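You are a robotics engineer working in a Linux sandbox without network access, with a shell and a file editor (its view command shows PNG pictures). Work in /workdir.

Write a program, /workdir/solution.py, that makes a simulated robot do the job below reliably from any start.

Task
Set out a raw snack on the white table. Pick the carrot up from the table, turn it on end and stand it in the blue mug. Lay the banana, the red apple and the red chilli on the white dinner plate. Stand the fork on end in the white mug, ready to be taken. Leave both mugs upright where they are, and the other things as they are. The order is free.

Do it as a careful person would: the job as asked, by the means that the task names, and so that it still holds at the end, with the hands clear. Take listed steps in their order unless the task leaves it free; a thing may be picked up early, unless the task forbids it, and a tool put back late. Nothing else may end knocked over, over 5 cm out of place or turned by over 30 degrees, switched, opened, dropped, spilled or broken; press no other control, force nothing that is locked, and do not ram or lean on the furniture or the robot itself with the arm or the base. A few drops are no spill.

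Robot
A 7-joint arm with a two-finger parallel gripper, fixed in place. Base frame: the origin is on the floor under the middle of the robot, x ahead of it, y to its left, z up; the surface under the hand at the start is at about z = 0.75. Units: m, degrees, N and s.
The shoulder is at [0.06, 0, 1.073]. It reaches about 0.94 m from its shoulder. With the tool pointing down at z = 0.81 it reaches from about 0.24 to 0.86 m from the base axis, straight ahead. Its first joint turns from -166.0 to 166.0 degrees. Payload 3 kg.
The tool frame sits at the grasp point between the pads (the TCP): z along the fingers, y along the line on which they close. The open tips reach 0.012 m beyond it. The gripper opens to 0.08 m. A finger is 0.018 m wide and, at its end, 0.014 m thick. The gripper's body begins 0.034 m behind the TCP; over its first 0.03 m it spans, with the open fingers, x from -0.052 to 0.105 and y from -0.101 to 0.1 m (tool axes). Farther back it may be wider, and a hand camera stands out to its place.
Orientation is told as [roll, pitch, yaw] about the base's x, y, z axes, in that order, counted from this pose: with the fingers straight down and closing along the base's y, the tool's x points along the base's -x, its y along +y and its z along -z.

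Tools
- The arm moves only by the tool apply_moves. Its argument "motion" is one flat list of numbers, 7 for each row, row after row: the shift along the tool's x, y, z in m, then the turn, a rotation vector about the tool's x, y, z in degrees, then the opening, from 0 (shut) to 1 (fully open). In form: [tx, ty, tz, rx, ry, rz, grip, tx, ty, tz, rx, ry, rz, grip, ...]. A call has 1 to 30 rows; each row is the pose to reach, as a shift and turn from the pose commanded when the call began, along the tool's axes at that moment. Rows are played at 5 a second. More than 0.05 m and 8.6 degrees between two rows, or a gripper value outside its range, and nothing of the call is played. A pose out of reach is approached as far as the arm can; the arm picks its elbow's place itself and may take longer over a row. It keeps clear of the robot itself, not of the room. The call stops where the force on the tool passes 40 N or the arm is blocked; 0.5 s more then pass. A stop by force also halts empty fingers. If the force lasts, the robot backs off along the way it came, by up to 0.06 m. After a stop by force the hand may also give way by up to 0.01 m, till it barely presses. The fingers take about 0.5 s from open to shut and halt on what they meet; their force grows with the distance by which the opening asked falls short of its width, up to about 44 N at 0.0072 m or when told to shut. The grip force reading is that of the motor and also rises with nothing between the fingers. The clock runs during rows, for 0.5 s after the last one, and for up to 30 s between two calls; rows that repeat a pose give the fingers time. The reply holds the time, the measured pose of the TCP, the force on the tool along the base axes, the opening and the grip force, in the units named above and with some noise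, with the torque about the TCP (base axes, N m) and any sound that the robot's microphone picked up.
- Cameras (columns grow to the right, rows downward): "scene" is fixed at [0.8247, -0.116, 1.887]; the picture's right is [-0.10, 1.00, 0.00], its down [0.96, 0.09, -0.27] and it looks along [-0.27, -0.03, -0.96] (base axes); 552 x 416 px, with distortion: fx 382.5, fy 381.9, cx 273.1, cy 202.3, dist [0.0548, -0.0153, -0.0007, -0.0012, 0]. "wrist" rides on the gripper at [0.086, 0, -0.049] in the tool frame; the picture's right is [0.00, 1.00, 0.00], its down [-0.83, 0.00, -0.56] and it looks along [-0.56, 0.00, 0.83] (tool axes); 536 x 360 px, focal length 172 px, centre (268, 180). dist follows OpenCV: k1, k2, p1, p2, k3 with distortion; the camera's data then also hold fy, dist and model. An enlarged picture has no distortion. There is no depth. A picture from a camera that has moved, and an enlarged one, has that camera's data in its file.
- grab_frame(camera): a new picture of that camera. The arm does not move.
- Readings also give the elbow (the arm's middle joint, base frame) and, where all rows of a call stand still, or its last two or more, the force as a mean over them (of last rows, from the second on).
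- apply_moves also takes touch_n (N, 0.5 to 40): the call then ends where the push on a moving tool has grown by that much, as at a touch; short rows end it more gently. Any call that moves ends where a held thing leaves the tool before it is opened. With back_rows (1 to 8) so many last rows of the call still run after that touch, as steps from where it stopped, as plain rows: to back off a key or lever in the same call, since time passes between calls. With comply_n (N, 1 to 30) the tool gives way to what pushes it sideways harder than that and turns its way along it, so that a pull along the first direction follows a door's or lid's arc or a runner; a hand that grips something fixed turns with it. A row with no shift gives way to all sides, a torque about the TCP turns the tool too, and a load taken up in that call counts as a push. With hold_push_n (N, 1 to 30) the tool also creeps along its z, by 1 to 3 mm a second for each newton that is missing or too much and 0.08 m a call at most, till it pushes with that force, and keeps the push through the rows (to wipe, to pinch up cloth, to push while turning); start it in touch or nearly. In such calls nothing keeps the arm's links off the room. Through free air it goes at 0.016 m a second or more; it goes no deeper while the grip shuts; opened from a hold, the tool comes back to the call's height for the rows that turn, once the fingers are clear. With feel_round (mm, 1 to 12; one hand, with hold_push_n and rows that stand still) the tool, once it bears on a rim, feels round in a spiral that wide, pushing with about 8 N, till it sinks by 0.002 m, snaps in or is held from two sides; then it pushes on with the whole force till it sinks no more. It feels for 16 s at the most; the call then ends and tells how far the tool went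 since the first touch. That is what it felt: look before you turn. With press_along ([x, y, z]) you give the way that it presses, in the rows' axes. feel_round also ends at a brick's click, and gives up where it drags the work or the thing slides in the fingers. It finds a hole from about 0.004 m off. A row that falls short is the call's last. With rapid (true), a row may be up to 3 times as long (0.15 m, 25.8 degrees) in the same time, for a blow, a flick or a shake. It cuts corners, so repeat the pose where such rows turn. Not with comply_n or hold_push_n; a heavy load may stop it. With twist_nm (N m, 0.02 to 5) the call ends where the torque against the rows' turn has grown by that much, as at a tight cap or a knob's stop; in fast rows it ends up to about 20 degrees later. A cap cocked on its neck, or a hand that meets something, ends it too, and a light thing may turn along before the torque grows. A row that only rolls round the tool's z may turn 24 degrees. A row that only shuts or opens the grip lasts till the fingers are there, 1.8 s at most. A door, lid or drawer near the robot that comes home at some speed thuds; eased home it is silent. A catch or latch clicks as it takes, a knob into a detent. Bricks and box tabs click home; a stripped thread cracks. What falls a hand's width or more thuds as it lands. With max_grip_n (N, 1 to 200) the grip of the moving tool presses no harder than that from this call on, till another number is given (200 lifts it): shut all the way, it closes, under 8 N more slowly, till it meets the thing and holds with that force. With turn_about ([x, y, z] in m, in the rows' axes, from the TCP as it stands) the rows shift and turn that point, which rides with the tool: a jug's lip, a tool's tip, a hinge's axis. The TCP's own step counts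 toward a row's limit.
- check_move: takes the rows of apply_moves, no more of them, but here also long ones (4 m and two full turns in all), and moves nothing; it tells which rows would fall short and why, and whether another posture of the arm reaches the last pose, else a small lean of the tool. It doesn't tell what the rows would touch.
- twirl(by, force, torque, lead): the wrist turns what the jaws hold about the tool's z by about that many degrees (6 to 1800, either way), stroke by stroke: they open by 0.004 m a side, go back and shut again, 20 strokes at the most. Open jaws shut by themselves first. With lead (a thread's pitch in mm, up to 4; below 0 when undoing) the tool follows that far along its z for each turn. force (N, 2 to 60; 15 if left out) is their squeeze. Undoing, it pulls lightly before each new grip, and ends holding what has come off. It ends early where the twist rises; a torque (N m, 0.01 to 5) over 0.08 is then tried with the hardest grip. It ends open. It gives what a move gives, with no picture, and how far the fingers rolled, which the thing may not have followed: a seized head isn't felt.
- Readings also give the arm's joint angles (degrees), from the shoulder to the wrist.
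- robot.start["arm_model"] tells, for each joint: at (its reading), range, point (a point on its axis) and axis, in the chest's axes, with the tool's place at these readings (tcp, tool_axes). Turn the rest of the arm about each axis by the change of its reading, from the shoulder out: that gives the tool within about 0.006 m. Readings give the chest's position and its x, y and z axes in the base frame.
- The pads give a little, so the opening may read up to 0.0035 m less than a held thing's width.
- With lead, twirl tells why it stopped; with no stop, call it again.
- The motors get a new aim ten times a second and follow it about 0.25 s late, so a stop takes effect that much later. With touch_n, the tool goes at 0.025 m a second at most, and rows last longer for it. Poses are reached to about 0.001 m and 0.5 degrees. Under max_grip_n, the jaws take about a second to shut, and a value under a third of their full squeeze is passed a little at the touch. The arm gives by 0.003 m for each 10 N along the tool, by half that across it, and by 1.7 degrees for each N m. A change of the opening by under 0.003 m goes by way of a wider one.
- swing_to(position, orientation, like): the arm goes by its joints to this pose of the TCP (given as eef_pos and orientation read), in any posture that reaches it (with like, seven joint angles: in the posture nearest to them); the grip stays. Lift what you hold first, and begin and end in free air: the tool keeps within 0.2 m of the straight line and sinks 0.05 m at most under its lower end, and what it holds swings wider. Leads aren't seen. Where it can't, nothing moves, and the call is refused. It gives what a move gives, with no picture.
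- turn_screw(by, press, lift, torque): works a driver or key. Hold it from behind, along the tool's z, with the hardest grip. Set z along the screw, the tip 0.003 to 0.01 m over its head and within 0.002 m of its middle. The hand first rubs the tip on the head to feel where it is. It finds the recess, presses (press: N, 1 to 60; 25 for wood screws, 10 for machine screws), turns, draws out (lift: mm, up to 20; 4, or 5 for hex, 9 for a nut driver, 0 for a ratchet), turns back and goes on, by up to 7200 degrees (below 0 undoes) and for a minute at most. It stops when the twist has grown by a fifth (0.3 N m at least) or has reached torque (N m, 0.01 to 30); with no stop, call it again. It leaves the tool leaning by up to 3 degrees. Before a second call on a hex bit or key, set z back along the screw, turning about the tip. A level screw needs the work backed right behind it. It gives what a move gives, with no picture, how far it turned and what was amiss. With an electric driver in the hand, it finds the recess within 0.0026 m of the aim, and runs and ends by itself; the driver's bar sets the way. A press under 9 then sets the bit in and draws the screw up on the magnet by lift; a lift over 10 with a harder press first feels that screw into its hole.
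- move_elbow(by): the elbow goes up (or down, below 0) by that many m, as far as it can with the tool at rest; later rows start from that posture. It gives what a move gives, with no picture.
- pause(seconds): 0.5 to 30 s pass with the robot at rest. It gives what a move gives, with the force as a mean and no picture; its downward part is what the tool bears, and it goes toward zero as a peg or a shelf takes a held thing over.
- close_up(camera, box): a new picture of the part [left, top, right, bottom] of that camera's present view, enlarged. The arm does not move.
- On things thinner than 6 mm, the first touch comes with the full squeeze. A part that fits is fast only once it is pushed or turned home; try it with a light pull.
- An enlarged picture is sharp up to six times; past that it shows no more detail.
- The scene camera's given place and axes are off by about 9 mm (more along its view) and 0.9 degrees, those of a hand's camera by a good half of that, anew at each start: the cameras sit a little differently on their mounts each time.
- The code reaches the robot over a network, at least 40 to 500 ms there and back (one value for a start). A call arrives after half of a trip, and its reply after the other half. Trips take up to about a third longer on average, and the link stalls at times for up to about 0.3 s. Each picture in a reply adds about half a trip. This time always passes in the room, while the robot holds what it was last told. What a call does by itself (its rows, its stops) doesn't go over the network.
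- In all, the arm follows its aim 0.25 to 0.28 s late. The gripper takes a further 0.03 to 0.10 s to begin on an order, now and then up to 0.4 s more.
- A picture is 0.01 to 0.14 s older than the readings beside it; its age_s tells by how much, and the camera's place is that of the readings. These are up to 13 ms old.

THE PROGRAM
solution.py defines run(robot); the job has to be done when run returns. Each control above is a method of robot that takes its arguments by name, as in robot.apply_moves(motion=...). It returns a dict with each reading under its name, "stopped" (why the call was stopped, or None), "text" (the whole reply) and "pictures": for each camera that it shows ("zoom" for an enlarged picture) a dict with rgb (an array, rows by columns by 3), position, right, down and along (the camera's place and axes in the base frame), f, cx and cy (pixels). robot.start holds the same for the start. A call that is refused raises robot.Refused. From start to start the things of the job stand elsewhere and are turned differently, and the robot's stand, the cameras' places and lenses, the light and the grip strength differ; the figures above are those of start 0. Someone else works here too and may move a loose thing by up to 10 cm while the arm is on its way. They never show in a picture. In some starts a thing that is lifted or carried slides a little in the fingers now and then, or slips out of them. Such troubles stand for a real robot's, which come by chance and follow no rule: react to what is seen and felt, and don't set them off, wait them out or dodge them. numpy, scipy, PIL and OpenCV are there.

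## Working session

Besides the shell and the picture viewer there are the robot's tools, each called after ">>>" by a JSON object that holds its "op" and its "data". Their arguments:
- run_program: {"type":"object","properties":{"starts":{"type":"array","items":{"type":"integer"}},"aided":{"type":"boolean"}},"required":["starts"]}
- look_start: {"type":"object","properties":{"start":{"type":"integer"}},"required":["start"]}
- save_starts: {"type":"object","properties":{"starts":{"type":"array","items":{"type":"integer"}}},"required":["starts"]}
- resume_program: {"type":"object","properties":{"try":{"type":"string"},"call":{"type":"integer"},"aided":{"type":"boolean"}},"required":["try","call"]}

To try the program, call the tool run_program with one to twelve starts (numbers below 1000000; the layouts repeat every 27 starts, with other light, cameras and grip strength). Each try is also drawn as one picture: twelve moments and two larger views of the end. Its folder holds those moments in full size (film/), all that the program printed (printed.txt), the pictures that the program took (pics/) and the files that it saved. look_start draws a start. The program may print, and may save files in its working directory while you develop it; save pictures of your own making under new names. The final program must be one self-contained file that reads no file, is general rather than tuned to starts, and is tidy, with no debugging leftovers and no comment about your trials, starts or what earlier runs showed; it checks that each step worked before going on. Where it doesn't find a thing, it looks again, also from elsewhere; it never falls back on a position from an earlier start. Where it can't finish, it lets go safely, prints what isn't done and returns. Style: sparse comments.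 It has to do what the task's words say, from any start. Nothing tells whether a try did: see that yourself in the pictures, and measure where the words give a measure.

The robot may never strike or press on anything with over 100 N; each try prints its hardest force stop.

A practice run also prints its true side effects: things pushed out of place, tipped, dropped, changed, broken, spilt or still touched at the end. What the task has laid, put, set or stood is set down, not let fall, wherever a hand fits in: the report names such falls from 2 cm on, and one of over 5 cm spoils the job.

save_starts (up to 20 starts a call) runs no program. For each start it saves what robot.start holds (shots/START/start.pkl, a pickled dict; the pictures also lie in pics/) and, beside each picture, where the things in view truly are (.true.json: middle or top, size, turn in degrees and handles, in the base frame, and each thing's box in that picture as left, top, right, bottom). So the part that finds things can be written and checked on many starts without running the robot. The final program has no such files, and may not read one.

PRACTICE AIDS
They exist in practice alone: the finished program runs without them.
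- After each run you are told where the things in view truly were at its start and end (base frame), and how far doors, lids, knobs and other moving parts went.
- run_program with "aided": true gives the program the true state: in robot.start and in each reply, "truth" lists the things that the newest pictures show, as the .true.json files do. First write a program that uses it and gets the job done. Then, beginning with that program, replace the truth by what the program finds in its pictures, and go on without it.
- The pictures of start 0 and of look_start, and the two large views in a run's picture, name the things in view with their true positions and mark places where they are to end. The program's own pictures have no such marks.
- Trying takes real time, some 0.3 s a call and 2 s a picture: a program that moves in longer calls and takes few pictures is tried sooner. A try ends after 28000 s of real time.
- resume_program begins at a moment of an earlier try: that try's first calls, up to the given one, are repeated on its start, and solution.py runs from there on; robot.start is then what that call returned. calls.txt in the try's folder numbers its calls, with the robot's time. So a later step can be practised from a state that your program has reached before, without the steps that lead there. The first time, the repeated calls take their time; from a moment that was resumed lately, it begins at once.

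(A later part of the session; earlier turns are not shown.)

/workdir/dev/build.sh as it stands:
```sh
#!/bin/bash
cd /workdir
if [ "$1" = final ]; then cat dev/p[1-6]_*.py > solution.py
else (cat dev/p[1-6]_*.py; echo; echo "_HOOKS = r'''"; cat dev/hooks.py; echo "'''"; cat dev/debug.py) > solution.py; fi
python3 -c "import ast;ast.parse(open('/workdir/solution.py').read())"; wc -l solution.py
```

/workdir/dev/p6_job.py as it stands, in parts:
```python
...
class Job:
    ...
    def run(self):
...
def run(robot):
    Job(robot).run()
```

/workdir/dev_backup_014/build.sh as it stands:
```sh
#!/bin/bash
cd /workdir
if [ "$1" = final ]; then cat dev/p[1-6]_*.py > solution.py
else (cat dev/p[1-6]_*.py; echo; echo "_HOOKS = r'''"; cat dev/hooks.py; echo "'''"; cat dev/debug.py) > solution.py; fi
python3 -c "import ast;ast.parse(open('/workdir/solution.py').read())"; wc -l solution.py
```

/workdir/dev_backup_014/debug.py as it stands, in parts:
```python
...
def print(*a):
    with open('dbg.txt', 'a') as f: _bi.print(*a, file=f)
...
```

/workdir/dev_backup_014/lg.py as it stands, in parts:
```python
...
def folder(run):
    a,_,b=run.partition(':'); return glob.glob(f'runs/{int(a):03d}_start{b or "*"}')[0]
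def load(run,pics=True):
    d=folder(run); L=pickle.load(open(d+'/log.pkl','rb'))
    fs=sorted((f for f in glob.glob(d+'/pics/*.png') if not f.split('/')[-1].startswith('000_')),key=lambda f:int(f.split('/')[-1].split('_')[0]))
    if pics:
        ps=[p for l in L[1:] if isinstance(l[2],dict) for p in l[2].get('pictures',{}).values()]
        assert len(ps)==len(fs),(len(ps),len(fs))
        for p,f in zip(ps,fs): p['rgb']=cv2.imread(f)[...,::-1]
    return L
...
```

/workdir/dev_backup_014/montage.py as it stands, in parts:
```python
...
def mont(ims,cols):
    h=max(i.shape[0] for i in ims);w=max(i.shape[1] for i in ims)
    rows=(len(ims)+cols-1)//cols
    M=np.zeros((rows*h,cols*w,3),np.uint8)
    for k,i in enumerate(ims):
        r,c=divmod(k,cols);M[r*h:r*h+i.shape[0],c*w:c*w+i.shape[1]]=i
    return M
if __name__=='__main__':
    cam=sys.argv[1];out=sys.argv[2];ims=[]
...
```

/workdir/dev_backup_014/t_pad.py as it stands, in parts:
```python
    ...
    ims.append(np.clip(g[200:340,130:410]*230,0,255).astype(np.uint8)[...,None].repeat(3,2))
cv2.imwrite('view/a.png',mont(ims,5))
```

>>> {"op": "run_program", "data": {"starts": [100,101,102,103,104,105,106,107,108,109,110,111], "aided": false}}

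```text
start 100: the program ran to its end; ended at 349 s after 204 calls; force stops 1, the hardest at 40 N; side effects: none; picture: runs/015_start100/film.png
truly, at the start (base frame, m): carrot middle [0.321, 0.072, 0.766], turned 57.0 degrees; mug middle [0.516, -0.013, 0.797], turned 77.0 degrees; banana middle [0.695, 0.192, 0.766]; dinner plate middle [0.317, 0.414, 0.762], turned -80.0 degrees; apple middle [0.62, -0.142, 0.783], turned -62.0 degrees; chilli middle [0.763, 0.439, 0.759], turned -71.0 degrees; fork middle [0.349, -0.189, 0.761], turned -92.0 degrees; mug middle [0.469, -0.192, 0.797], turned 3.0 degrees
truly, at the end (base frame, m): carrot middle [0.506, -0.013, 0.841], turned -70.0 degrees; mug middle [0.516, -0.013, 0.797], turned 77.0 degrees; banana middle [0.368, 0.396, 0.773]; dinner plate middle [0.317, 0.414, 0.762], turned -80.0 degrees; apple middle [0.319, 0.414, 0.789], turned 28.0 degrees; chilli middle [0.269, 0.444, 0.767], turned 34.0 degrees; fork middle [0.444, -0.168, 0.838], turned -73.0 degrees; mug middle [0.469, -0.192, 0.797], turned 3.0 degrees; onion middle [0.78, -0.25, 0.789], turned 10.0 degrees; takeout bowl middle [0.769, 0.058, 0.785], turned 0.0 degrees
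truly, parts that move: clamp jaw slides from -27 (shut) to 30 (open) mm: -0.8 at the start, -0.8 to -0.8 on the way, -0.8 at the end; clamp release lever turns from 0 (shut) to 20 (open) degrees: -0 at the start, -0 to -0 on the way, -0 at the end
The snack is set out.

start 101: the program ran to its end; ended at 504 s after 288 calls; force stops 0; side effects: none; picture: runs/015_start101/film.png
truly, at the start (base frame, m): carrot middle [0.416, -0.308, 0.766], turned 76.0 degrees; mug middle [0.29, -0.552, 0.797], turned 159.0 degrees; banana middle [0.442, -0.695, 0.766]; dinner plate middle [0.681, -0.304, 0.762], turned 109.0 degrees; apple middle [0.153, -0.814, 0.783], turned -46.0 degrees; chilli middle [0.611, -0.545, 0.759], turned 29.0 degrees; fork middle [0.155, -0.25, 0.761], turned -55.0 degrees; mug middle [0.002, -0.38, 0.797], turned 89.0 degrees
truly, at the end (base frame, m): carrot middle [0.292, -0.564, 0.84], turned 18.0 degrees; mug middle [0.29, -0.552, 0.797], turned 159.0 degrees; banana middle [0.657, -0.346, 0.773]; dinner plate middle [0.681, -0.304, 0.762], turned 109.0 degrees; apple middle [0.687, -0.299, 0.789], turned 59.0 degrees; chilli middle [0.685, -0.245, 0.766], turned -16.0 degrees; fork middle [0.025, -0.385, 0.838], turned -152.0 degrees; mug middle [0.002, -0.38, 0.797], turned 89.0 degrees; potato middle [-0.199, -0.3, 0.774], turned -90.0 degrees
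truly, parts that move: clamp jaw slides from -27 (shut) to 30 (open) mm: -0.8 at the start, -0.8 to -0.8 on the way, -0.8 at the end
carrot: it cannot be set down with this hold
carrot: it cannot be set down with this hold
The snack is set out.

start 102: the program ran to its end; ended at 397 s after 201 calls; force stops 0; side effects: none; picture: runs/015_start102/film.png
truly, at the start (base frame, m): carrot middle [0.411, 0.08, 0.766], turned 75.0 degrees; mug middle [0.543, 0.03, 0.797], turned 168.0 degrees; banana middle [0.695, 0.192, 0.766]; dinner plate middle [0.316, 0.412, 0.762], turned -106.0 degrees; apple middle [0.706, -0.107, 0.783], turned -150.0 degrees; chilli middle [0.805, 0.3, 0.759], turned 146.0 degrees; fork middle [0.349, -0.298, 0.761], turned 97.0 degrees; mug middle [0.492, -0.254, 0.797], turned 132.0 degrees
truly, at the end (base frame, m): carrot middle [0.559, 0.031, 0.839], turned 13.0 degrees; mug middle [0.543, 0.03, 0.797], turned 168.0 degrees; banana middle [0.358, 0.387, 0.773]; dinner plate middle [0.316, 0.412, 0.762], turned -106.0 degrees; apple middle [0.312, 0.417, 0.789], turned -61.0 degrees; chilli middle [0.258, 0.416, 0.766], turned 72.0 degrees; fork middle [0.497, -0.24, 0.839], turned -85.0 degrees; mug middle [0.492, -0.254, 0.797], turned 132.0 degrees; onion middle [0.78, -0.25, 0.789], turned 10.0 degrees; masking tape middle [0.51, -0.51, 0.762], turned 0.0 degrees; hex key middle [0.64, -0.52, 0.752], turned 85.0 degrees; potato middle [0.3, -0.449, 0.774], turned 0.0 degrees; paper cup middle [0.92, -0.23, 0.806], turned 0.0 degrees
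truly, parts that move: clamp release lever turns from 0 (shut) to 20 (open) degrees: -0 at the start, -0 to -0 on the way, -0 at the end; clamp jaw slides from -27 (shut) to 30 (open) mm: -0.8 at the start, -0.8 to -0.8 on the way, -0.8 at the end
The snack is set out.

start 103: the program ran to its end; ended at 344 s after 201 calls; force stops 0; side effects: none; picture: runs/015_start103/film.png
truly, at the start (base frame, m): carrot middle [0.326, 0.136, 0.766], turned -135.0 degrees; mug middle [0.508, 0.105, 0.797], turned -117.0 degrees; banana middle [0.745, 0.242, 0.766]; dinner plate middle [0.366, 0.415, 0.762], turned -16.0 degrees; apple middle [0.639, -0.139, 0.783], turned -122.0 degrees; chilli middle [0.826, 0.44, 0.759], turned 66.0 degrees; fork middle [0.347, -0.241, 0.761], turned -85.0 degrees; mug middle [0.5, -0.225, 0.797], turned 83.0 degrees; potato middle [0.35, -0.399, 0.774], turned 0.0 degrees
truly, at the end (base frame, m): carrot middle [0.502, 0.132, 0.841], turned -43.0 degrees; mug middle [0.508, 0.105, 0.797], turned -116.0 degrees; banana middle [0.411, 0.385, 0.773]; dinner plate middle [0.366, 0.415, 0.762], turned -16.0 degrees; apple middle [0.366, 0.414, 0.789], turned -92.0 degrees; chilli middle [0.343, 0.47, 0.765], turned 25.0 degrees; fork middle [0.49, -0.218, 0.838], turned -76.0 degrees; mug middle [0.5, -0.225, 0.797], turned 83.0 degrees; masking tape middle [0.56, -0.46, 0.762], turned 0.0 degrees; onion middle [0.83, -0.2, 0.789], turned 10.0 degrees; potato middle [0.35, -0.399, 0.774], turned 0.0 degrees; hex key middle [0.69, -0.47, 0.752], turned 85.0 degrees
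truly, parts that move: clamp jaw slides from -27 (shut) to 30 (open) mm: -0.8 at the start, -0.8 to -0.8 on the way, -0.8 at the end; clamp release lever turns from 0 (shut) to 20 (open) degrees: -0 at the start, -0 to -0 on the way, -0 at the end
The snack is set out.

start 104: the program ran to its end; ended at 558 s after 316 calls; force stops 1, the hardest at 40 N; side effects: none; picture: runs/015_start104/film.png
truly, at the start (base frame, m): carrot middle [0.236, -0.237, 0.766], turned 4.0 degrees; mug middle [0.441, -0.511, 0.797], turned 127.0 degrees; banana middle [0.542, -0.695, 0.766]; dinner plate middle [0.704, -0.293, 0.762], turned -95.0 degrees; apple middle [0.037, -0.621, 0.783], turned -139.0 degrees; chilli middle [0.65, -0.652, 0.759], turned 100.0 degrees; fork middle [0.289, -0.308, 0.761], turned 176.0 degrees; mug middle [0.162, -0.483, 0.797], turned -35.0 degrees
truly, at the end (base frame, m): carrot middle [0.463, -0.502, 0.836], turned -120.0 degrees; mug middle [0.441, -0.511, 0.797], turned 127.0 degrees; banana middle [0.687, -0.343, 0.773]; dinner plate middle [0.704, -0.293, 0.762], turned -95.0 degrees; apple middle [0.71, -0.287, 0.789], turned -30.0 degrees; chilli middle [0.677, -0.246, 0.767], turned -8.0 degrees; fork middle [0.167, -0.455, 0.838], turned -135.0 degrees; mug middle [0.162, -0.483, 0.797], turned -35.0 degrees; takeout bowl middle [0.408, -0.769, 0.785], turned -90.0 degrees; onion middle [0.1, -0.78, 0.789], turned -80.0 degrees
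truly, parts that move: clamp release lever turns from 0 (shut) to 20 (open) degrees: -0 at the start, -0 to -0 on the way, -0 at the end
banana: it is not seen where it was
carrot: the hand met something on its way down
carrot: it slipped out of the fingers
carrot: it slipped out of the fingers
The snack is set out.

start 105: the program ran to its end; ended at 441 s after 255 calls; force stops 0; side effects: none; picture: runs/015_start105/film.png
truly, at the start (base frame, m): carrot middle [0.348, -0.168, 0.766], turned 95.0 degrees; mug middle [0.571, 0.029, 0.797], turned 107.0 degrees; banana middle [0.695, 0.192, 0.766]; dinner plate middle [0.33, 0.274, 0.762], turned -83.0 degrees; apple middle [0.829, -0.094, 0.783], turned -47.0 degrees; chilli middle [0.83, 0.311, 0.759], turned -150.0 degrees; fork middle [0.24, -0.217, 0.761], turned -73.0 degrees; mug middle [0.475, -0.312, 0.797], turned 45.0 degrees
truly, at the end (base frame, m): carrot middle [0.563, 0.0, 0.841], turned 41.0 degrees; mug middle [0.571, 0.029, 0.797], turned 107.0 degrees; banana middle [0.378, 0.258, 0.773]; dinner plate middle [0.33, 0.274, 0.762], turned -83.0 degrees; apple middle [0.333, 0.268, 0.789], turned 56.0 degrees; chilli middle [0.284, 0.3, 0.767], turned 26.0 degrees; fork middle [0.468, -0.3, 0.838], turned -102.0 degrees; mug middle [0.475, -0.312, 0.797], turned 46.0 degrees; masking tape middle [0.51, -0.51, 0.762], turned 0.0 degrees; onion middle [0.78, -0.25, 0.789], turned 10.0 degrees; potato middle [0.3, -0.449, 0.774], turned 0.0 degrees; hex key middle [0.64, -0.52, 0.752], turned 85.0 degrees
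truly, parts that move: clamp release lever turns from 0 (shut) to 20 (open) degrees: -0 at the start, -0 to -0 on the way, -0 at the end; clamp jaw slides from -27 (shut) to 30 (open) mm: -0.8 at the start, -0.8 to -0.8 on the way, -0.8 at the end
The snack is set out.

start 106: the program ran to its end; ended at 358 s after 202 calls; force stops 0; side effects: none; picture: runs/015_start106/film.png
truly, at the start (base frame, m): carrot middle [0.333, -0.15, 0.766], turned -78.0 degrees; mug middle [0.542, -0.129, 0.797], turned 61.0 degrees; banana middle [0.745, 0.042, 0.766]; dinner plate middle [0.377, 0.151, 0.762], turned 87.0 degrees; apple middle [0.586, -0.444, 0.783], turned -123.0 degrees; chilli middle [0.883, 0.259, 0.759], turned 38.0 degrees; fork middle [0.391, -0.422, 0.761], turned 84.0 degrees; mug middle [0.531, -0.301, 0.797], turned -26.0 degrees
truly, at the end (base frame, m): carrot middle [0.536, -0.13, 0.839], turned -104.0 degrees; mug middle [0.542, -0.129, 0.797], turned 61.0 degrees; banana middle [0.424, 0.136, 0.773]; dinner plate middle [0.377, 0.151, 0.762], turned 87.0 degrees; apple middle [0.37, 0.151, 0.789], turned -47.0 degrees; chilli middle [0.314, 0.166, 0.767], turned -141.0 degrees; fork middle [0.516, -0.267, 0.838], turned -93.0 degrees; mug middle [0.531, -0.301, 0.797], turned -26.0 degrees; onion middle [0.83, -0.4, 0.789], turned 10.0 degrees; takeout bowl middle [0.819, -0.092, 0.785], turned 0.0 degrees
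truly, parts that move: clamp release lever turns from 0 (shut) to 20 (open) degrees: -0 at the start, -0 to -0 on the way, -0 at the end; clamp jaw slides from -27 (shut) to 30 (open) mm: -0.8 at the start, -0.8 to -0.8 on the way, -0.8 at the end
The snack is set out.

start 107: the program ran to its end; ended at 366 s after 201 calls; force stops 0; side effects: none; picture: runs/015_start107/film.png
truly, at the start (base frame, m): carrot middle [0.335, 0.285, 0.766], turned -55.0 degrees; mug middle [0.606, 0.448, 0.797], turned -20.0 degrees; banana middle [0.568, 0.627, 0.766]; dinner plate middle [0.088, 0.557, 0.762], turned -35.0 degrees; apple middle [0.804, 0.214, 0.783], turned -59.0 degrees; chilli middle [0.422, 0.546, 0.759], turned 33.0 degrees; fork middle [0.51, 0.068, 0.761], turned 153.0 degrees; mug middle [0.645, 0.274, 0.797], turned 131.0 degrees
truly, at the end (base frame, m): carrot middle [0.578, 0.468, 0.841], turned -52.0 degrees; mug middle [0.606, 0.448, 0.797], turned -20.0 degrees; banana middle [0.136, 0.58, 0.773]; dinner plate middle [0.088, 0.557, 0.762], turned -35.0 degrees; apple middle [0.088, 0.558, 0.789], turned 31.0 degrees; chilli middle [0.031, 0.547, 0.767], turned 79.0 degrees; fork middle [0.64, 0.282, 0.838], turned -44.0 degrees; mug middle [0.645, 0.274, 0.797], turned 131.0 degrees; potato middle [0.742, -0.105, 0.774], turned 45.0 degrees; onion middle [0.941, 0.375, 0.789], turned 55.0 degrees
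truly, parts that move: clamp release lever turns from 0 (shut) to 20 (open) degrees: -0 at the start, -0 to -0 on the way, -0 at the end
The snack is set out.

start 108: the program ran to its end; ended at 873 s after 460 calls; force stops 0; side effects: none; picture: runs/015_start108/film.png
truly, at the start (base frame, m): carrot middle [0.397, -0.149, 0.766], turned -167.0 degrees; mug middle [0.549, -0.046, 0.797], turned -164.0 degrees; banana middle [0.745, 0.042, 0.766]; dinner plate middle [0.45, 0.16, 0.762], turned 0.0 degrees; apple middle [0.639, -0.445, 0.783], turned 43.0 degrees; chilli middle [0.906, 0.099, 0.759], turned -60.0 degrees; fork middle [0.376, -0.214, 0.761], turned -4.0 degrees; mug middle [0.596, -0.279, 0.797], turned 163.0 degrees
truly, at the end (base frame, m): carrot middle [0.555, -0.028, 0.84], turned -53.0 degrees; mug middle [0.549, -0.046, 0.797], turned -164.0 degrees; banana middle [0.491, 0.135, 0.773]; dinner plate middle [0.45, 0.16, 0.762], turned 0.0 degrees; apple middle [0.439, 0.16, 0.789], turned 47.0 degrees; chilli middle [0.402, 0.158, 0.765], turned -104.0 degrees; fork middle [0.358, -0.24, 0.759], turned -2.0 degrees; mug middle [0.596, -0.279, 0.797], turned 163.0 degrees; potato middle [0.599, 0.359, 0.776], turned 70.0 degrees; wide usb plug middle [0.546, 0.488, 0.753], turned -140.0 degrees; cross screwdriver middle [0.61, 0.66, 0.765], turned 8.0 degrees; raisin bagel middle [0.71, 0.243, 0.769]; long usb cable middle [0.838, 0.57, 0.752]
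truly, parts that move: clamp release lever turns from 0 (shut) to 20 (open) degrees: -0 at the start, -0 to -0 on the way, -0 at the end; clamp jaw slides from -27 (shut) to 30 (open) mm: -0.8 at the start, -0.8 to -0.8 on the way, -0.8 at the end; laptop power button slides from 0 (shut) to 2 (open) mm: -0 at the start, -0 to -0 on the way, -0 at the end
fork: it slipped out of the fingers
fork: the fingers did not get hold of it
fork: it is not seen where it was
Put off: the fork is nowhere to be seen
Put off: the fork is nowhere to be seen
Not done: fork

start 109: the program ran to its end; ended at 349 s after 205 calls; force stops 0; side effects: none; picture: runs/015_start109/film.png
truly, at the start (base frame, m): carrot middle [0.342, -0.14, 0.766], turned 39.0 degrees; mug middle [0.493, -0.054, 0.797], turned -74.0 degrees; banana middle [0.695, 0.092, 0.766]; dinner plate middle [0.286, 0.183, 0.762], turned 7.0 degrees; apple middle [0.772, -0.216, 0.783], turned 107.0 degrees; chilli middle [0.807, 0.185, 0.759], turned -113.0 degrees; fork middle [0.227, -0.298, 0.761], turned 83.0 degrees; mug middle [0.431, -0.338, 0.797], turned 124.0 degrees; potato middle [0.549, 0.409, 0.776], turned 70.0 degrees; raisin bagel middle [0.66, 0.293, 0.769]
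truly, at the end (base frame, m): carrot middle [0.502, -0.026, 0.84], turned -137.0 degrees; mug middle [0.493, -0.054, 0.797], turned -74.0 degrees; banana middle [0.329, 0.206, 0.773]; dinner plate middle [0.286, 0.183, 0.762], turned 7.0 degrees; apple middle [0.284, 0.173, 0.789], turned -102.0 degrees; chilli middle [0.23, 0.188, 0.766], turned 63.0 degrees; fork middle [0.447, -0.327, 0.838], turned -102.0 degrees; mug middle [0.431, -0.338, 0.797], turned 124.0 degrees; onion middle [0.78, -0.35, 0.789], turned 10.0 degrees; potato middle [0.3, -0.549, 0.774], turned 0.0 degrees; masking tape middle [0.51, -0.61, 0.762], turned 0.0 degrees; hex key middle [0.64, -0.62, 0.752], turned 85.0 degrees
truly, parts that move: clamp release lever turns from 0 (shut) to 20 (open) degrees: -0 at the start, -0 to -0 on the way, -0 at the end; clamp jaw slides from -27 (shut) to 30 (open) mm: -0.8 at the start, -0.8 to -0.8 on the way, -0.8 at the end
The snack is set out.

start 110: the program ran to its end; ended at 421 s after 229 calls; force stops 0; side effects: none; picture: runs/015_start110/film.png
truly, at the start (base frame, m): carrot middle [0.383, 0.237, 0.766], turned 33.0 degrees; mug middle [0.64, 0.228, 0.797], turned -58.0 degrees; banana middle [0.745, 0.342, 0.766]; dinner plate middle [0.45, 0.46, 0.762], turned 0.0 degrees; apple middle [0.803, 0.063, 0.783], turned 91.0 degrees; chilli middle [0.8, 0.439, 0.759], turned -169.0 degrees; fork middle [0.305, -0.177, 0.761], turned 33.0 degrees; mug middle [0.593, 0.098, 0.797], turned 8.0 degrees; potato middle [0.35, -0.299, 0.774], turned 0.0 degrees
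truly, at the end (base frame, m): carrot middle [0.632, 0.261, 0.841], turned -100.0 degrees; mug middle [0.64, 0.228, 0.797], turned -58.0 degrees; banana middle [0.493, 0.43, 0.773]; dinner plate middle [0.45, 0.46, 0.762], turned 0.0 degrees; apple middle [0.444, 0.456, 0.789], turned -179.0 degrees; chilli middle [0.423, 0.513, 0.766], turned 10.0 degrees; fork middle [0.557, 0.115, 0.838], turned -49.0 degrees; mug middle [0.593, 0.098, 0.797], turned 8.0 degrees; takeout bowl middle [0.819, 0.208, 0.785], turned 0.0 degrees; onion middle [0.83, -0.1, 0.789], turned 10.0 degrees
truly, parts that move: clamp release lever turns from 0 (shut) to 20 (open) degrees: -0 at the start, -0 to -0 on the way, -0 at the end
The snack is set out.

start 111: the program ran to its end; ended at 344 s after 203 calls; force stops 0; side effects: none; picture: runs/015_start111/film.png
truly, at the start (base frame, m): carrot middle [0.416, 0.035, 0.766], turned -68.0 degrees; mug middle [0.605, 0.032, 0.797], turned 89.0 degrees; banana middle [0.745, 0.142, 0.766]; dinner plate middle [0.371, 0.303, 0.762], turned -165.0 degrees; apple middle [0.697, -0.325, 0.783], turned -46.0 degrees; chilli middle [0.835, 0.395, 0.759], turned 34.0 degrees; fork middle [0.34, -0.281, 0.761], turned 105.0 degrees; mug middle [0.657, -0.151, 0.797], turned 59.0 degrees; takeout bowl middle [0.819, 0.008, 0.785], turned 0.0 degrees
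truly, at the end (base frame, m): carrot middle [0.6, 0.03, 0.84], turned -74.0 degrees; mug middle [0.605, 0.032, 0.797], turned 89.0 degrees; banana middle [0.417, 0.287, 0.773]; dinner plate middle [0.371, 0.303, 0.762], turned -165.0 degrees; apple middle [0.366, 0.3, 0.789], turned 58.0 degrees; chilli middle [0.335, 0.345, 0.767], turned 4.0 degrees; fork middle [0.644, -0.14, 0.839], turned -74.0 degrees; mug middle [0.657, -0.151, 0.797], turned 59.0 degrees; takeout bowl middle [0.819, 0.008, 0.785], turned 0.0 degrees; onion middle [0.83, -0.3, 0.789], turned 10.0 degrees; paper cup middle [0.97, -0.28, 0.806], turned 0.0 degrees
truly, parts that move: clamp release lever turns from 0 (shut) to 20 (open) degrees: -0 at the start, -0 to -0 on the way, -0 at the end; clamp jaw slides from -27 (shut) to 30 (open) mm: -0.8 at the start, -0.8 to -0.8 on the way, -0.8 at the end
The snack is set out.
```

```bash
cd /workdir && cp solution.py dev/solution_015.py; ls runs/015_start108 runs/015_start108/film | head -40; ls runs/015_start108/pics | wc -l; head -c 1500 runs/015_start108/calls.txt; echo; grep -n -i "force\|stop" runs/015_start100/calls.txt | cut -c1-250 | head -20; echo; grep -n -i "force\|stop" runs/015_start104/calls.txt | cut -c1-250 | head -20
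```

```text
runs/015_start108:
calls.txt
film
film.png
pics
printed.txt
solution.py

runs/015_start108/film:
00_0s.png
01_37s.png
02_89s.png
03_118s.png
04_153s.png
05_196s.png
06_276s.png
07_346s.png
08_442s.png
09_562s.png
10_772s.png
11_873s.png
398
1 2.7 s swing_to
2 2.9 s grab_frame
3 5.4 s swing_to
4 5.6 s grab_frame
5 7.8 s swing_to
6 8.0 s grab_frame
7 12.3 s swing_to
8 12.5 s grab_frame
9 14.4 s swing_to
10 14.6 s grab_frame
11 29.5 s swing_to
12 29.7 s close_up
13 31.3 s apply_moves
14 31.5 s close_up
15 33.2 s apply_moves
16 33.4 s close_up
17 37.3 s swing_to
18 37.5 s close_up
19 39.2 s apply_moves
20 39.4 s close_up
21 41.0 s apply_moves
22 41.2 s close_up
23 47.0 s swing_to
24 47.1 s close_up
25 48.8 s apply_moves
26 49.0 s close_up
27 50.6 s apply_moves
28 50.8 s close_up
29 55.0 s swing_to
30 55.2 s close_up
31 56.8 s apply_moves
32 57.0 s close_up
33 58.6 s apply_moves
34 58.8 s close_up
35 66.6 s swing_to
36 67.9 s apply_moves
37 68.1 s grab_frame
38 69.4 s apply_moves
39 74.7 s apply_moves
40 75.8 s apply_moves
41 76.0 s grab_frame
42 78.5 s apply_moves
43 80.6 s apply_moves
44 83.9 s apply_moves
45 84.1 s grab_frame
46 88.8 s apply_moves
47 92.5 s apply_moves
48 93.6 s apply_moves
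49 95.9 s apply_moves
50 97.0 s apply_moves
51 98.6 s apply_moves
52 100.7 s swing_to
53 100.9 s close_up
54 102.5 s apply_moves
55 102.7 s close_up
56 104.4 s apply_moves
57 104.6 s close_up
58 109.6 s swing_to
59 109.8 s close_up
60 111.5 s apply_moves
61 111.7 s close_up
62 113.3 s apply_moves
63 113.5 s close_up
64 117.8 s swing_to
65 119.2 s apply_moves
66 119.4 s grab_frame
67 121.7 s apply_moves
68 127.0 s apply_moves
69 128.1 s apply_moves
70 128.3 s grab_frame
71 130.6 s apply_moves
72 132.8 s apply_moves
73 137.7 s ap
```

View /workdir/runs/015_start108/film.png

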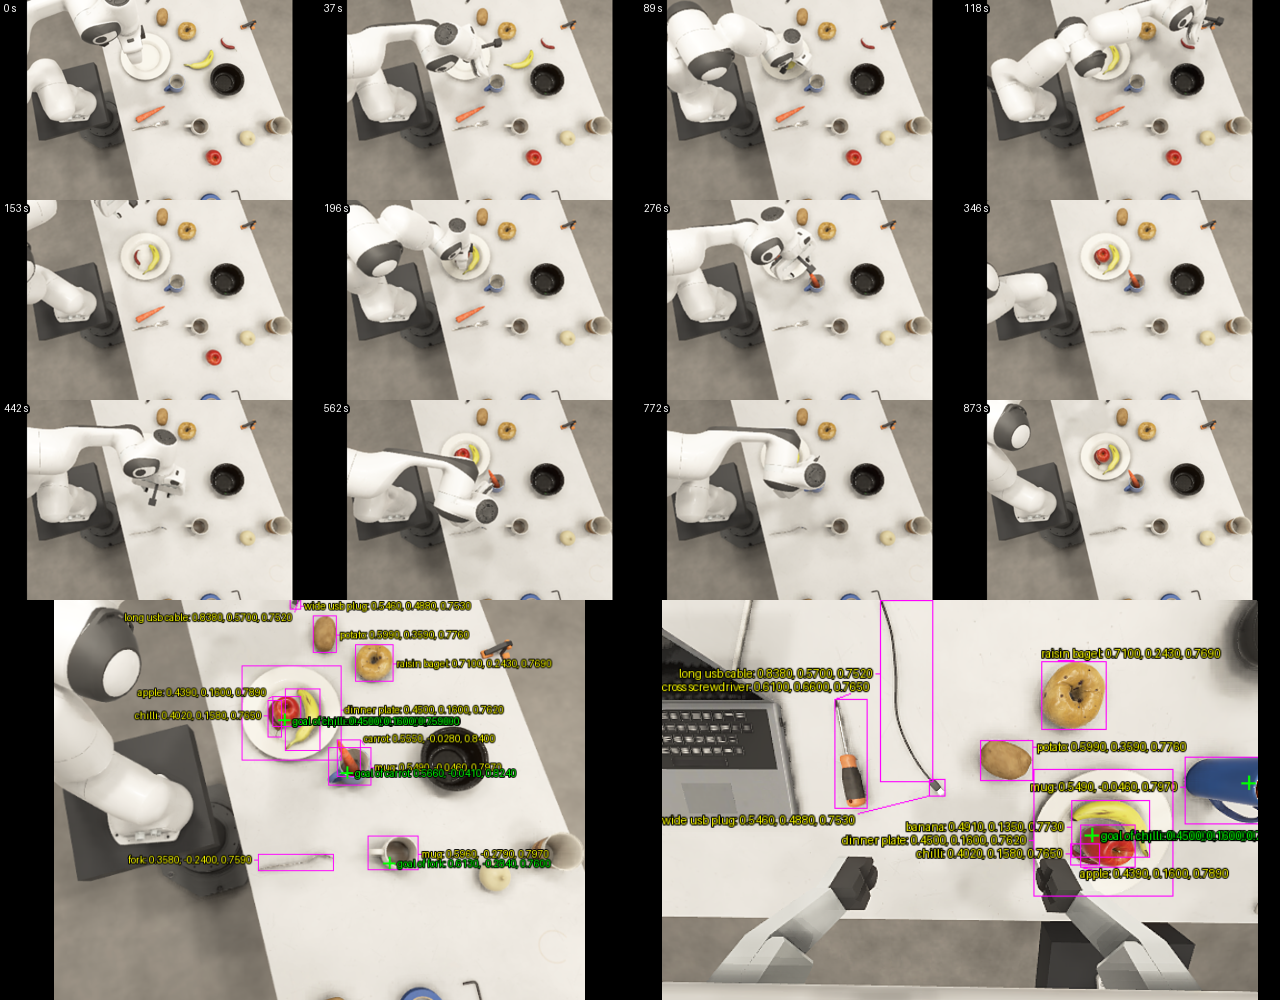

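```bash
cd /workdir && sed -n 150,260p runs/015_start108/calls.txt | awk '{printf "%s:%s:%s  ", $1,$2,substr($4,1,5)}'; echo; ls runs/015_start108/pics | grep png | tr '\n' ' ' | cut -c1-3000
```

```text
150:277.9:close  151:282.0:swing  152:282.1:close  153:283.8:apply  154:284.0:close  155:285.6:apply  156:285.8:close  157:289.8:swing  158:290.0:close  159:291.6:apply  160:291.8:close  161:293.6:apply  162:293.8:close  163:304.7:swing  164:306.4:apply  165:306.6:grab_  166:308.1:apply  167:313.4:apply  168:313.6:grab_  169:315.0:apply  170:317.4:apply  171:318.5:apply  172:319.6:apply  173:320.9:apply  174:323.0:apply  175:324.9:swing  176:325.1:close  177:326.8:apply  178:327.0:close  179:328.6:apply  180:328.8:close  181:333.0:swing  182:333.2:close  183:334.9:apply  184:335.0:close  185:336.7:apply  186:336.9:close  187:345.6:swing  188:345.8:close  189:353.6:swing  190:353.8:close  191:355.4:apply  192:355.6:close  193:357.2:apply  194:357.4:close  195:364.8:swing  196:365.0:close  197:370.9:swing  198:371.1:close  199:372.8:apply  200:373.0:close  201:374.6:apply  202:374.8:close  203:379.2:swing  204:379.4:close  205:381.0:apply  206:381.2:close  207:382.9:apply  208:383.1:close  209:393.8:swing  210:395.5:apply  211:395.7:grab_  212:397.1:apply  213:402.4:apply  214:402.6:grab_  215:404.0:apply  216:405.1:apply  217:407.8:apply  218:409.1:apply  219:411.1:apply  220:416.4:swing  221:416.6:close  222:418.2:apply  223:418.4:close  224:420.1:apply  225:420.2:close  226:425.2:swing  227:425.4:close  228:427.1:apply  229:427.3:close  230:429.1:apply  231:429.2:close  232:435.7:swing  233:435.9:close  234:442.1:swing  235:442.3:close  236:444.0:apply  237:444.1:close  238:445.8:apply  239:446.0:close  240:453.9:swing  241:454.1:close  242:460.0:swing  243:460.2:close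  244:461.8:apply  245:462.0:close  246:463.7:apply  247:463.9:close  248:478.3:swing  249:480.0:apply  250:480.2:grab_  251:481.5:apply  252:482.6:apply  253:483.5:apply  254:485.7:apply  255:490.8:swing  256:491.0:close  257:492.8:apply  258:493.0:close  259:494.6:apply  260:494.8:close  
000_scene.png 000_wrist.png 002_wrist.png 005_wrist.png 007_wrist.png 010_wrist.png 012_wrist.png 015_zoom.png 017_zoom.png 019_zoom.png 022_zoom.png 024_zoom.png 026_zoom.png 029_zoom.png 031_zoom.png 033_zoom.png 036_zoom.png 038_zoom.png 040_zoom.png 044_wrist.png 049_wrist.png 054_wrist.png 064_zoom.png 067_zoom.png 069_zoom.png 072_zoom.png 074_zoom.png 076_zoom.png 080_wrist.png 085_wrist.png 090_wrist.png 100_zoom.png 102_zoom.png 104_zoom.png 107_zoom.png 109_zoom.png 111_zoom.png 115_wrist.png 123_wrist.png 133_zoom.png 135_zoom.png 137_zoom.png 139_zoom.png 141_zoom.png 144_zoom.png 146_zoom.png 148_zoom.png 150_zoom.png 154_wrist.png 157_wrist.png 163_wrist.png 173_zoom.png 176_zoom.png 178_zoom.png 180_zoom.png 182_zoom.png 184_zoom.png 186_zoom.png 189_zoom.png 191_zoom.png 194_wrist.png 198_wrist.png 207_zoom.png 209_zoom.png 211_zoom.png 213_zoom.png 215_zoom.png 217_zoom.png 220_zoom.png 222_zoom.png 224_zoom.png 226_zoom.png 229_zoom.png 231_zoom.png 233_zoom.png 235_zoom.png 237_zoom.png 239_zoom.png 241_zoom.png 245_wrist.png 248_wrist.png 256_zoom.png 258_zoom.png 260_zoom.png 262_zoom.png 264_zoom.png 266_zoom.png 268_zoom.png 271_zoom.png 273_zoom.png 275_zoom.png 277_zoom.png 279_zoom.png 281_zoom.png 283_zoom.png 287_wrist.png 293_zoom.png 295_zoom.png 297_zoom.png 299_zoom.png 301_zoom.png 304_zoom.png 306_zoom.png 308_zoom.png 310_zoom.png 312_zoom.png 315_zoom.png 317_zoom.png 319_zoom.png 321_zoom.png 323_zoom.png 325_zoom.png 327_zoom.png 329_zoom.png 332_zoom.png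 334_zoom.png 336_zoom.png 338_zoom.png 340_zoom.png 342_zoom.png 344_zoom.png 346_zoom.png 348_zoom.png 351_zoom.png 353_zoom.png 355_zoom.png 357_zoom.png 359_zoom.png 361_zoom.png 363_zoom.png 365_zoom.png 367_zoom.png 370_zoom.png 372_zoom.png 374_zoom.png 376_zoom.png 378_zoom.png 380_zoom.png 382_zoom.png 384_zoom.png 387_zoom.png 389_zoom.png 391_zoom.png 393_zoom.png 395_zoom.png 397_zoom.png 399_zoom.png 401_zoom.png 403_zoom.png 405_zoom.png 408_zoom.png 410_zoom.png 412_zoom.png 414_zoom.png 416_zoom.png 418_zoom.png 420_zoom.png 422_zoom.png 424_zoom.png 426_zoom.png 429_zoom.png 431_zoom.png 433_zoom.png 435_zoom.png 437_zoom.png 439_zoom.png 441_zoom.png 443_zoom.png 445_zoom.png 448_zoom.png 450_zoom.png 452_zoom.png 454_zoom.png 456_zoom.png 458_zoom.png 460_zoom.png 462_zoom.png 464_zoom.png 466_zoom.png 468_zoom.png 470_zoom.png 473_zoom.png 475_zoom.png 477_zoom.png 479_zoom.png 481_zoom.png 483_zoom.png 485_zoom.png 487_zoom.png 489_zoom.png 491_zoom.png 493_zoom.png 495_zoom.png 498_zoom.png 500_zoom.png 502_zoom.png 504_zoom.png 506_zoom.png 508_zoom.png 
```

```bash
cd /workdir && cat > dev/fp.py <<'EOF'
# pictures of a run without a log, by call number
import sys,glob,json,numpy as np,cv2
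sys.path.insert(0,'dev'); from montage import mont
def folder(run):
    a,_,b=run.partition(':'); return glob.glob(f'runs/{int(a):03d}_start{b or "*"}')[0]
def files(run):
    d=folder(run)
    calls=[l.split() for l in open(d+'/calls.txt') if l.strip() and l.split()[0].isdigit()]
    idx=[int(c[0]) for c in calls if c[3] in('grab_frame','close_up')]
    fs=sorted((f for f in glob.glob(d+'/pics/*.png') if not f.split('/')[-1].startswith('000_')),key=lambda f:int(f.split('/')[-1].split('_')[0]))
    assert len(idx)==len(fs),(len(idx),len(fs))
    return dict(zip(idx,fs))
if __name__=='__main__':
    F=files(sys.argv[1]); ims=[]
    for i in sys.argv[2:]:
        im=cv2.imread(F[int(i)]); cv2.putText(im,i,(5,20),0,.7,(0,0,255),2); ims.append(im)
    M=mont(ims,4 if len(ims)>6 else 3); s=min(1,1700/M.shape[1]); cv2.imwrite('view/a.png',cv2.resize(M,None,fx=s,fy=s,interpolation=cv2.INTER_AREA))
EOF
python3 dev/fp.py 15:108 158 165 168 182 184 186 204 211 214 227 245 250
```

```text
(no output)
```

View /workdir/view/a.png

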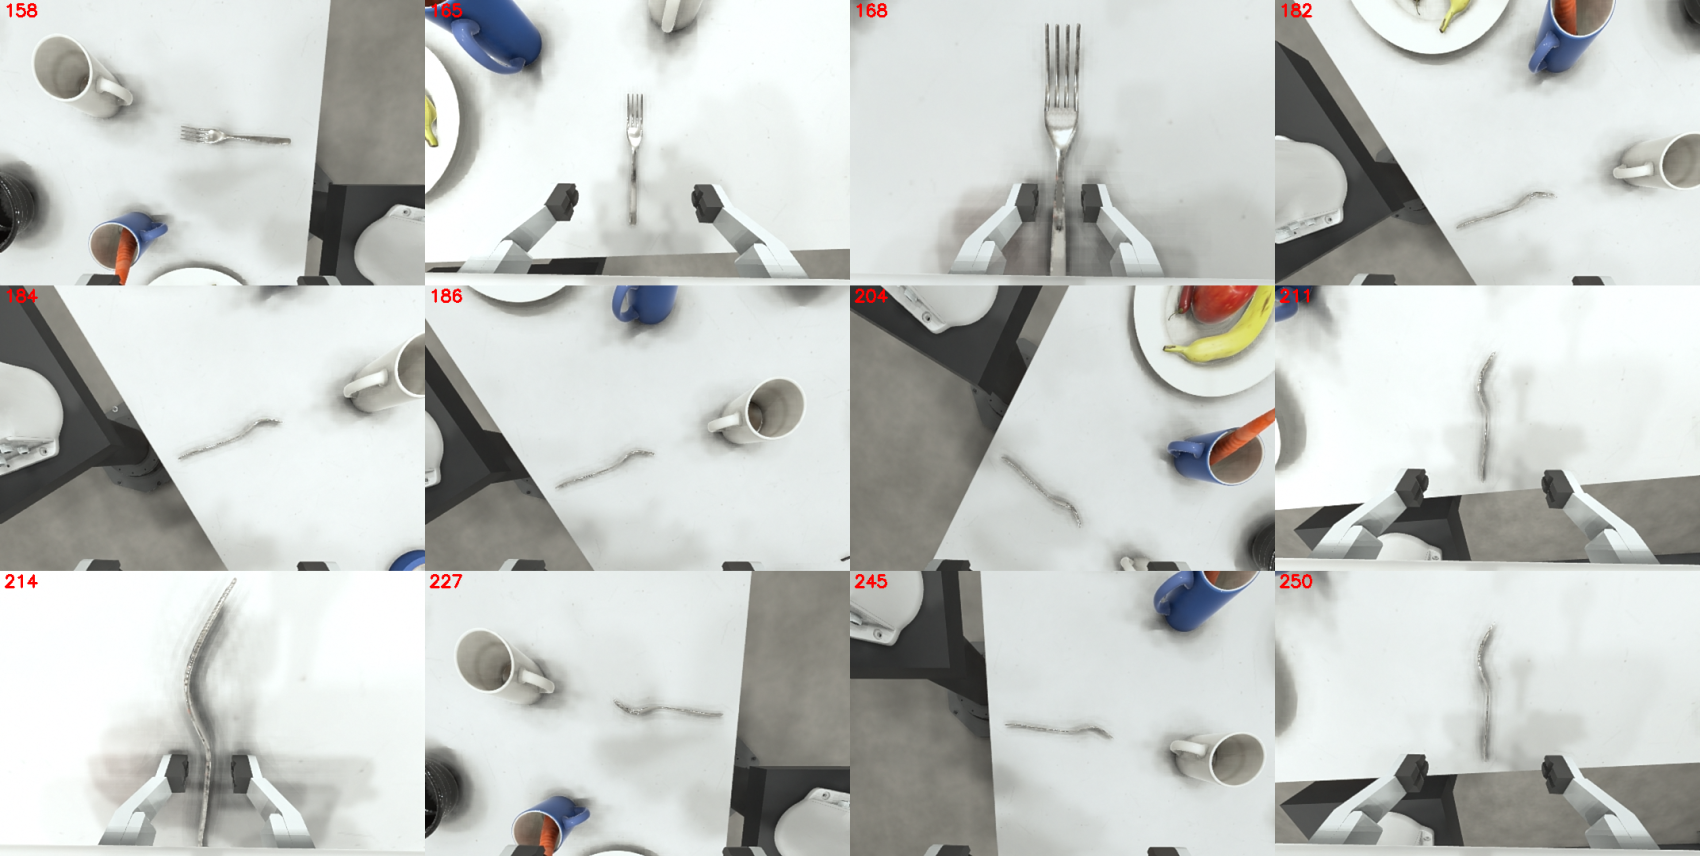

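```bash
cd /workdir && dev/build.sh
```

```text
1559 solution.py
```

>>> {"op": "run_program", "data": {"starts": [100,101,104,108], "aided": true}}

```text
start 100: the program ran to its end; ended at 367 s after 204 calls; force stops 0; side effects: none; picture: runs/016_start100/film.png
truly, at the start (base frame, m): carrot middle [0.321, 0.072, 0.766], turned 57.0 degrees; mug middle [0.516, -0.013, 0.797], turned 77.0 degrees; banana middle [0.695, 0.192, 0.766]; dinner plate middle [0.317, 0.414, 0.762], turned -80.0 degrees; apple middle [0.62, -0.142, 0.783], turned -62.0 degrees; chilli middle [0.763, 0.439, 0.759], turned -71.0 degrees; fork middle [0.349, -0.189, 0.761], turned -92.0 degrees; mug middle [0.469, -0.192, 0.797], turned 3.0 degrees
truly, at the end (base frame, m): carrot middle [0.507, -0.013, 0.841], turned -72.0 degrees; mug middle [0.516, -0.013, 0.797], turned 77.0 degrees; banana middle [0.359, 0.39, 0.773]; dinner plate middle [0.317, 0.414, 0.762], turned -80.0 degrees; apple middle [0.312, 0.412, 0.789], turned 12.0 degrees; chilli middle [0.29, 0.464, 0.766], turned 20.0 degrees; fork middle [0.444, -0.168, 0.838], turned -77.0 degrees; mug middle [0.469, -0.192, 0.797], turned 3.0 degrees; onion middle [0.78, -0.25, 0.789], turned 10.0 degrees; takeout bowl middle [0.769, 0.058, 0.785], turned 0.0 degrees
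truly, parts that move: clamp jaw slides from -27 (shut) to 30 (open) mm: -0.8 at the start, -0.8 to -0.8 on the way, -0.8 at the end; clamp release lever turns from 0 (shut) to 20 (open) degrees: -0 at the start, -0 to -0 on the way, -0 at the end

start 101: the program ran to its end; ended at 471 s after 258 calls; force stops 0; side effects: none; picture: runs/016_start101/film.png
truly, at the start (base frame, m): carrot middle [0.416, -0.308, 0.766], turned 76.0 degrees; mug middle [0.29, -0.552, 0.797], turned 159.0 degrees; banana middle [0.442, -0.695, 0.766]; dinner plate middle [0.681, -0.304, 0.762], turned 109.0 degrees; apple middle [0.153, -0.814, 0.783], turned -46.0 degrees; chilli middle [0.611, -0.545, 0.759], turned 29.0 degrees; fork middle [0.155, -0.25, 0.761], turned -55.0 degrees; mug middle [0.002, -0.38, 0.797], turned 89.0 degrees
truly, at the end (base frame, m): carrot middle [0.29, -0.561, 0.84], turned 6.0 degrees; mug middle [0.29, -0.552, 0.797], turned 159.0 degrees; banana middle [0.657, -0.346, 0.773]; dinner plate middle [0.681, -0.304, 0.762], turned 109.0 degrees; apple middle [0.687, -0.299, 0.789], turned 59.0 degrees; chilli middle [0.684, -0.245, 0.765], turned -1.0 degrees; fork middle [0.025, -0.385, 0.838], turned -152.0 degrees; mug middle [0.002, -0.38, 0.797], turned 89.0 degrees; potato middle [-0.199, -0.3, 0.774], turned -90.0 degrees
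truly, parts that move: clamp jaw slides from -27 (shut) to 30 (open) mm: -0.8 at the start, -0.8 to -0.8 on the way, -0.8 at the end

start 104: the program ran to its end; ended at 424 s after 226 calls; force stops 0; side effects: none; picture: runs/016_start104/film.png
truly, at the start (base frame, m): carrot middle [0.236, -0.237, 0.766], turned 4.0 degrees; mug middle [0.441, -0.511, 0.797], turned 127.0 degrees; banana middle [0.542, -0.695, 0.766]; dinner plate middle [0.704, -0.293, 0.762], turned -95.0 degrees; apple middle [0.037, -0.621, 0.783], turned -139.0 degrees; chilli middle [0.65, -0.652, 0.759], turned 100.0 degrees; fork middle [0.289, -0.308, 0.761], turned 176.0 degrees; mug middle [0.162, -0.483, 0.797], turned -35.0 degrees
truly, at the end (base frame, m): carrot middle [0.453, -0.532, 0.833], turned -43.0 degrees; mug middle [0.441, -0.511, 0.797], turned 127.0 degrees; banana middle [0.688, -0.345, 0.773]; dinner plate middle [0.704, -0.293, 0.762], turned -95.0 degrees; apple middle [0.706, -0.293, 0.789], turned -47.0 degrees; chilli middle [0.68, -0.242, 0.767], turned -4.0 degrees; fork middle [0.164, -0.453, 0.838], turned -131.0 degrees; mug middle [0.162, -0.483, 0.797], turned -35.0 degrees; takeout bowl middle [0.408, -0.769, 0.785], turned -90.0 degrees; onion middle [0.1, -0.78, 0.789], turned -80.0 degrees

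start 108: the program ran to its end; ended at 438 s after 228 calls; force stops 0; side effects: none; picture: runs/016_start108/film.png
truly, at the start (base frame, m): carrot middle [0.397, -0.149, 0.766], turned -167.0 degrees; mug middle [0.549, -0.046, 0.797], turned -164.0 degrees; banana middle [0.745, 0.042, 0.766]; dinner plate middle [0.45, 0.16, 0.762], turned 0.0 degrees; apple middle [0.639, -0.445, 0.783], turned 43.0 degrees; chilli middle [0.906, 0.099, 0.759], turned -60.0 degrees; fork middle [0.376, -0.214, 0.761], turned -4.0 degrees; mug middle [0.596, -0.279, 0.797], turned 163.0 degrees
truly, at the end (base frame, m): carrot middle [0.55, -0.024, 0.837], turned -52.0 degrees; mug middle [0.549, -0.046, 0.797], turned -164.0 degrees; banana middle [0.49, 0.135, 0.773]; dinner plate middle [0.45, 0.16, 0.762], turned 0.0 degrees; apple middle [0.441, 0.163, 0.789], turned 48.0 degrees; chilli middle [0.402, 0.158, 0.765], turned -107.0 degrees; fork middle [0.634, -0.267, 0.838], turned -134.0 degrees; mug middle [0.596, -0.279, 0.797], turned 163.0 degrees; onion middle [0.83, -0.4, 0.789], turned 10.0 degrees; takeout bowl middle [0.819, -0.092, 0.785], turned 0.0 degrees; paper cup middle [0.97, -0.38, 0.806], turned 0.0 degrees
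truly, parts that move: clamp release lever turns from 0 (shut) to 20 (open) degrees: -0 at the start, -0 to -0 on the way, -0 at the end; clamp jaw slides from -27 (shut) to 30 (open) mm: -0.8 at the start, -0.8 to -0.8 on the way, -0.8 at the end
```

```bash
cd /workdir && python3 dev/sm.py 16; python3 - <<'EOF'
import sys; sys.path.insert(0,'dev')
import lg
def calls(d): return [(int(l.split()[0]),float(l.split()[1]),l.split()[3:]) for l in open(d+'/calls.txt') if l.split() and l.split()[0].isdigit()]
A,B=calls('runs/015_start100'),calls('runs/016_start100'); L=lg.load('16:100',False)
for (a0,a1),(b0,b1) in zip(zip(A,A[1:]),zip(B,B[1:])):
    da,db=a1[1]-a0[1],b1[1]-b0[1]
    if a1[2]!=b1[2] or (da-db>0.25 or db-da>0.9): print(a1[0],a1[2],round(da,1),round(db,1),L[a1[0]][3], L[a1[0]][2].get('stopped'))
EOF
tail -3 runs/015_start100/calls.txt; cat runs/015_start100/printed.txt | head
```

```text
== 16:100 calls 205 tilts [73, 60] The snack is set out.
   [10] survey ([-3.9, -3.3, -2.9, -12.2, 0.5, -5.6], ['white mug'])
   [12] scene
   (177)   fall fork [0.0, 0.001, 0.013]
== 16:101 calls 259 tilts [72, 60] The snack is set out.
   (47)   fall banana [-0.001, 0.0, 0.012]
   [134] SLIP 4.0 [0.011, 0.0, -0.011]
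   (134) carrot: it cannot be set down with this hold
   [164] SLIP 0.0 [0.005, -0.0, -0.002]
   [189] plan ('fork', 'ASIDE', 'g', 1.5, [0.175, -0.28, 0.765], 'tilt', 14, 180014, 'open', 0.04, 'end', 2.4, [0.348, -0.338, 0.765], 14, [-53, 4, 5, 146, -26, 33, -61])
   (231)   fall fork [-0.004, -0.002, 0.015]
== 16:104 calls 227 tilts [54, 60] The snack is set out.
   [63] plan ('chilli', '', 'g', 10.1, [0.641, -0.631, 0.766], 'tilt', 28, 180028, 'open', 0.042, 'end', 13.5, [0.702, -0.238, 0.785], 28, [-15, 49, 0, 67, -17, 84, -35])
   [125] plan ('carrot', 'ASIDE', 'g', 1.2, [0.265, -0.235, 0.766], 'tilt', 21, 180021, 'open', 0.051, 'end', 2.5, [0.303, -0.41, 0.766], 21, [-57, 8, -4, 141, 41, 33, 64])
   [133] STOP /pick/line stopped in row 7: the held thing left the tool; the commande p=[0.2651, -0.2347, 0.8757] w=0.0 F=[0.6, 0.0, -0.7]
   (133) carrot: it slipped out of the fingers
   [149] plan ('carrot', 'rev', 'g', 0.6, [0.281, -0.235, 0.766], 'tilt', 28, 28, 'open', 0.051, 'end', 1.5, [0.47, -0.542, 0.874], 39, [-73, 20, 20, 123, -1, 0, -10])
   (199)   fall fork [-0.002, -0.004, 0.015]
== 16:108 calls 229 tilts [93, 61] The snack is set out.
   (48)   fall banana [0.002, 0.0, 0.013]
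   [133] STOP /pick/line stopped in row 7: the held thing left the tool; the commande p=[0.4165, -0.1482, 0.8764] w=0.0 F=[-0.4, 0.0, 0.3]
   (133) carrot: it slipped out of the fingers
   (201)   fall fork [-0.001, 0.005, 0.013]
11 ['swing_to'] 14.7 18.2 /scene/swing None
19 ['swing_to'] 3.8 5.4 /scan/swing None
33 ['apply_moves'] 2.2 1.4 /scan/line None
53 ['swing_to'] 2.4 1.9 /scan/swing None
59 ['swing_to'] 5.3 7.5 /scan/swing None
72 ['apply_moves'] 2.7 2.0 /pick/line None
73 ['apply_moves'] 5.3 4.7 /carry/look_ahead/glide None
76 ['apply_moves'] 4.0 3.4 /lay/lower/line None
81 ['swing_to'] 2.5 1.8 /scan/swing None
87 ['swing_to'] 4.4 6.0 /scan/swing None
93 ['swing_to'] 4.1 6.0 /pick/swing None
127 ['swing_to'] 9.1 10.2 /pick/swing None
134 ['apply_moves'] 1.7 1.2 /pick/grip None
141 ['apply_moves'] 4.3 4.0 /stand/lower/line stopped in row 17: the force on the tool changed by as much as was asked; the commanded pose now lies on the row's line, as far along as the tool got
152 ['swing_to'] 3.3 4.8 /scan/swing None
158 ['swing_to'] 3.6 4.8 /scan/swing None
164 ['swing_to'] 6.6 8.4 /pick/swing None
202 347.6 s close_up
203 349.1 s apply_moves
204 349.1 s close_up
The snack is set out.
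```

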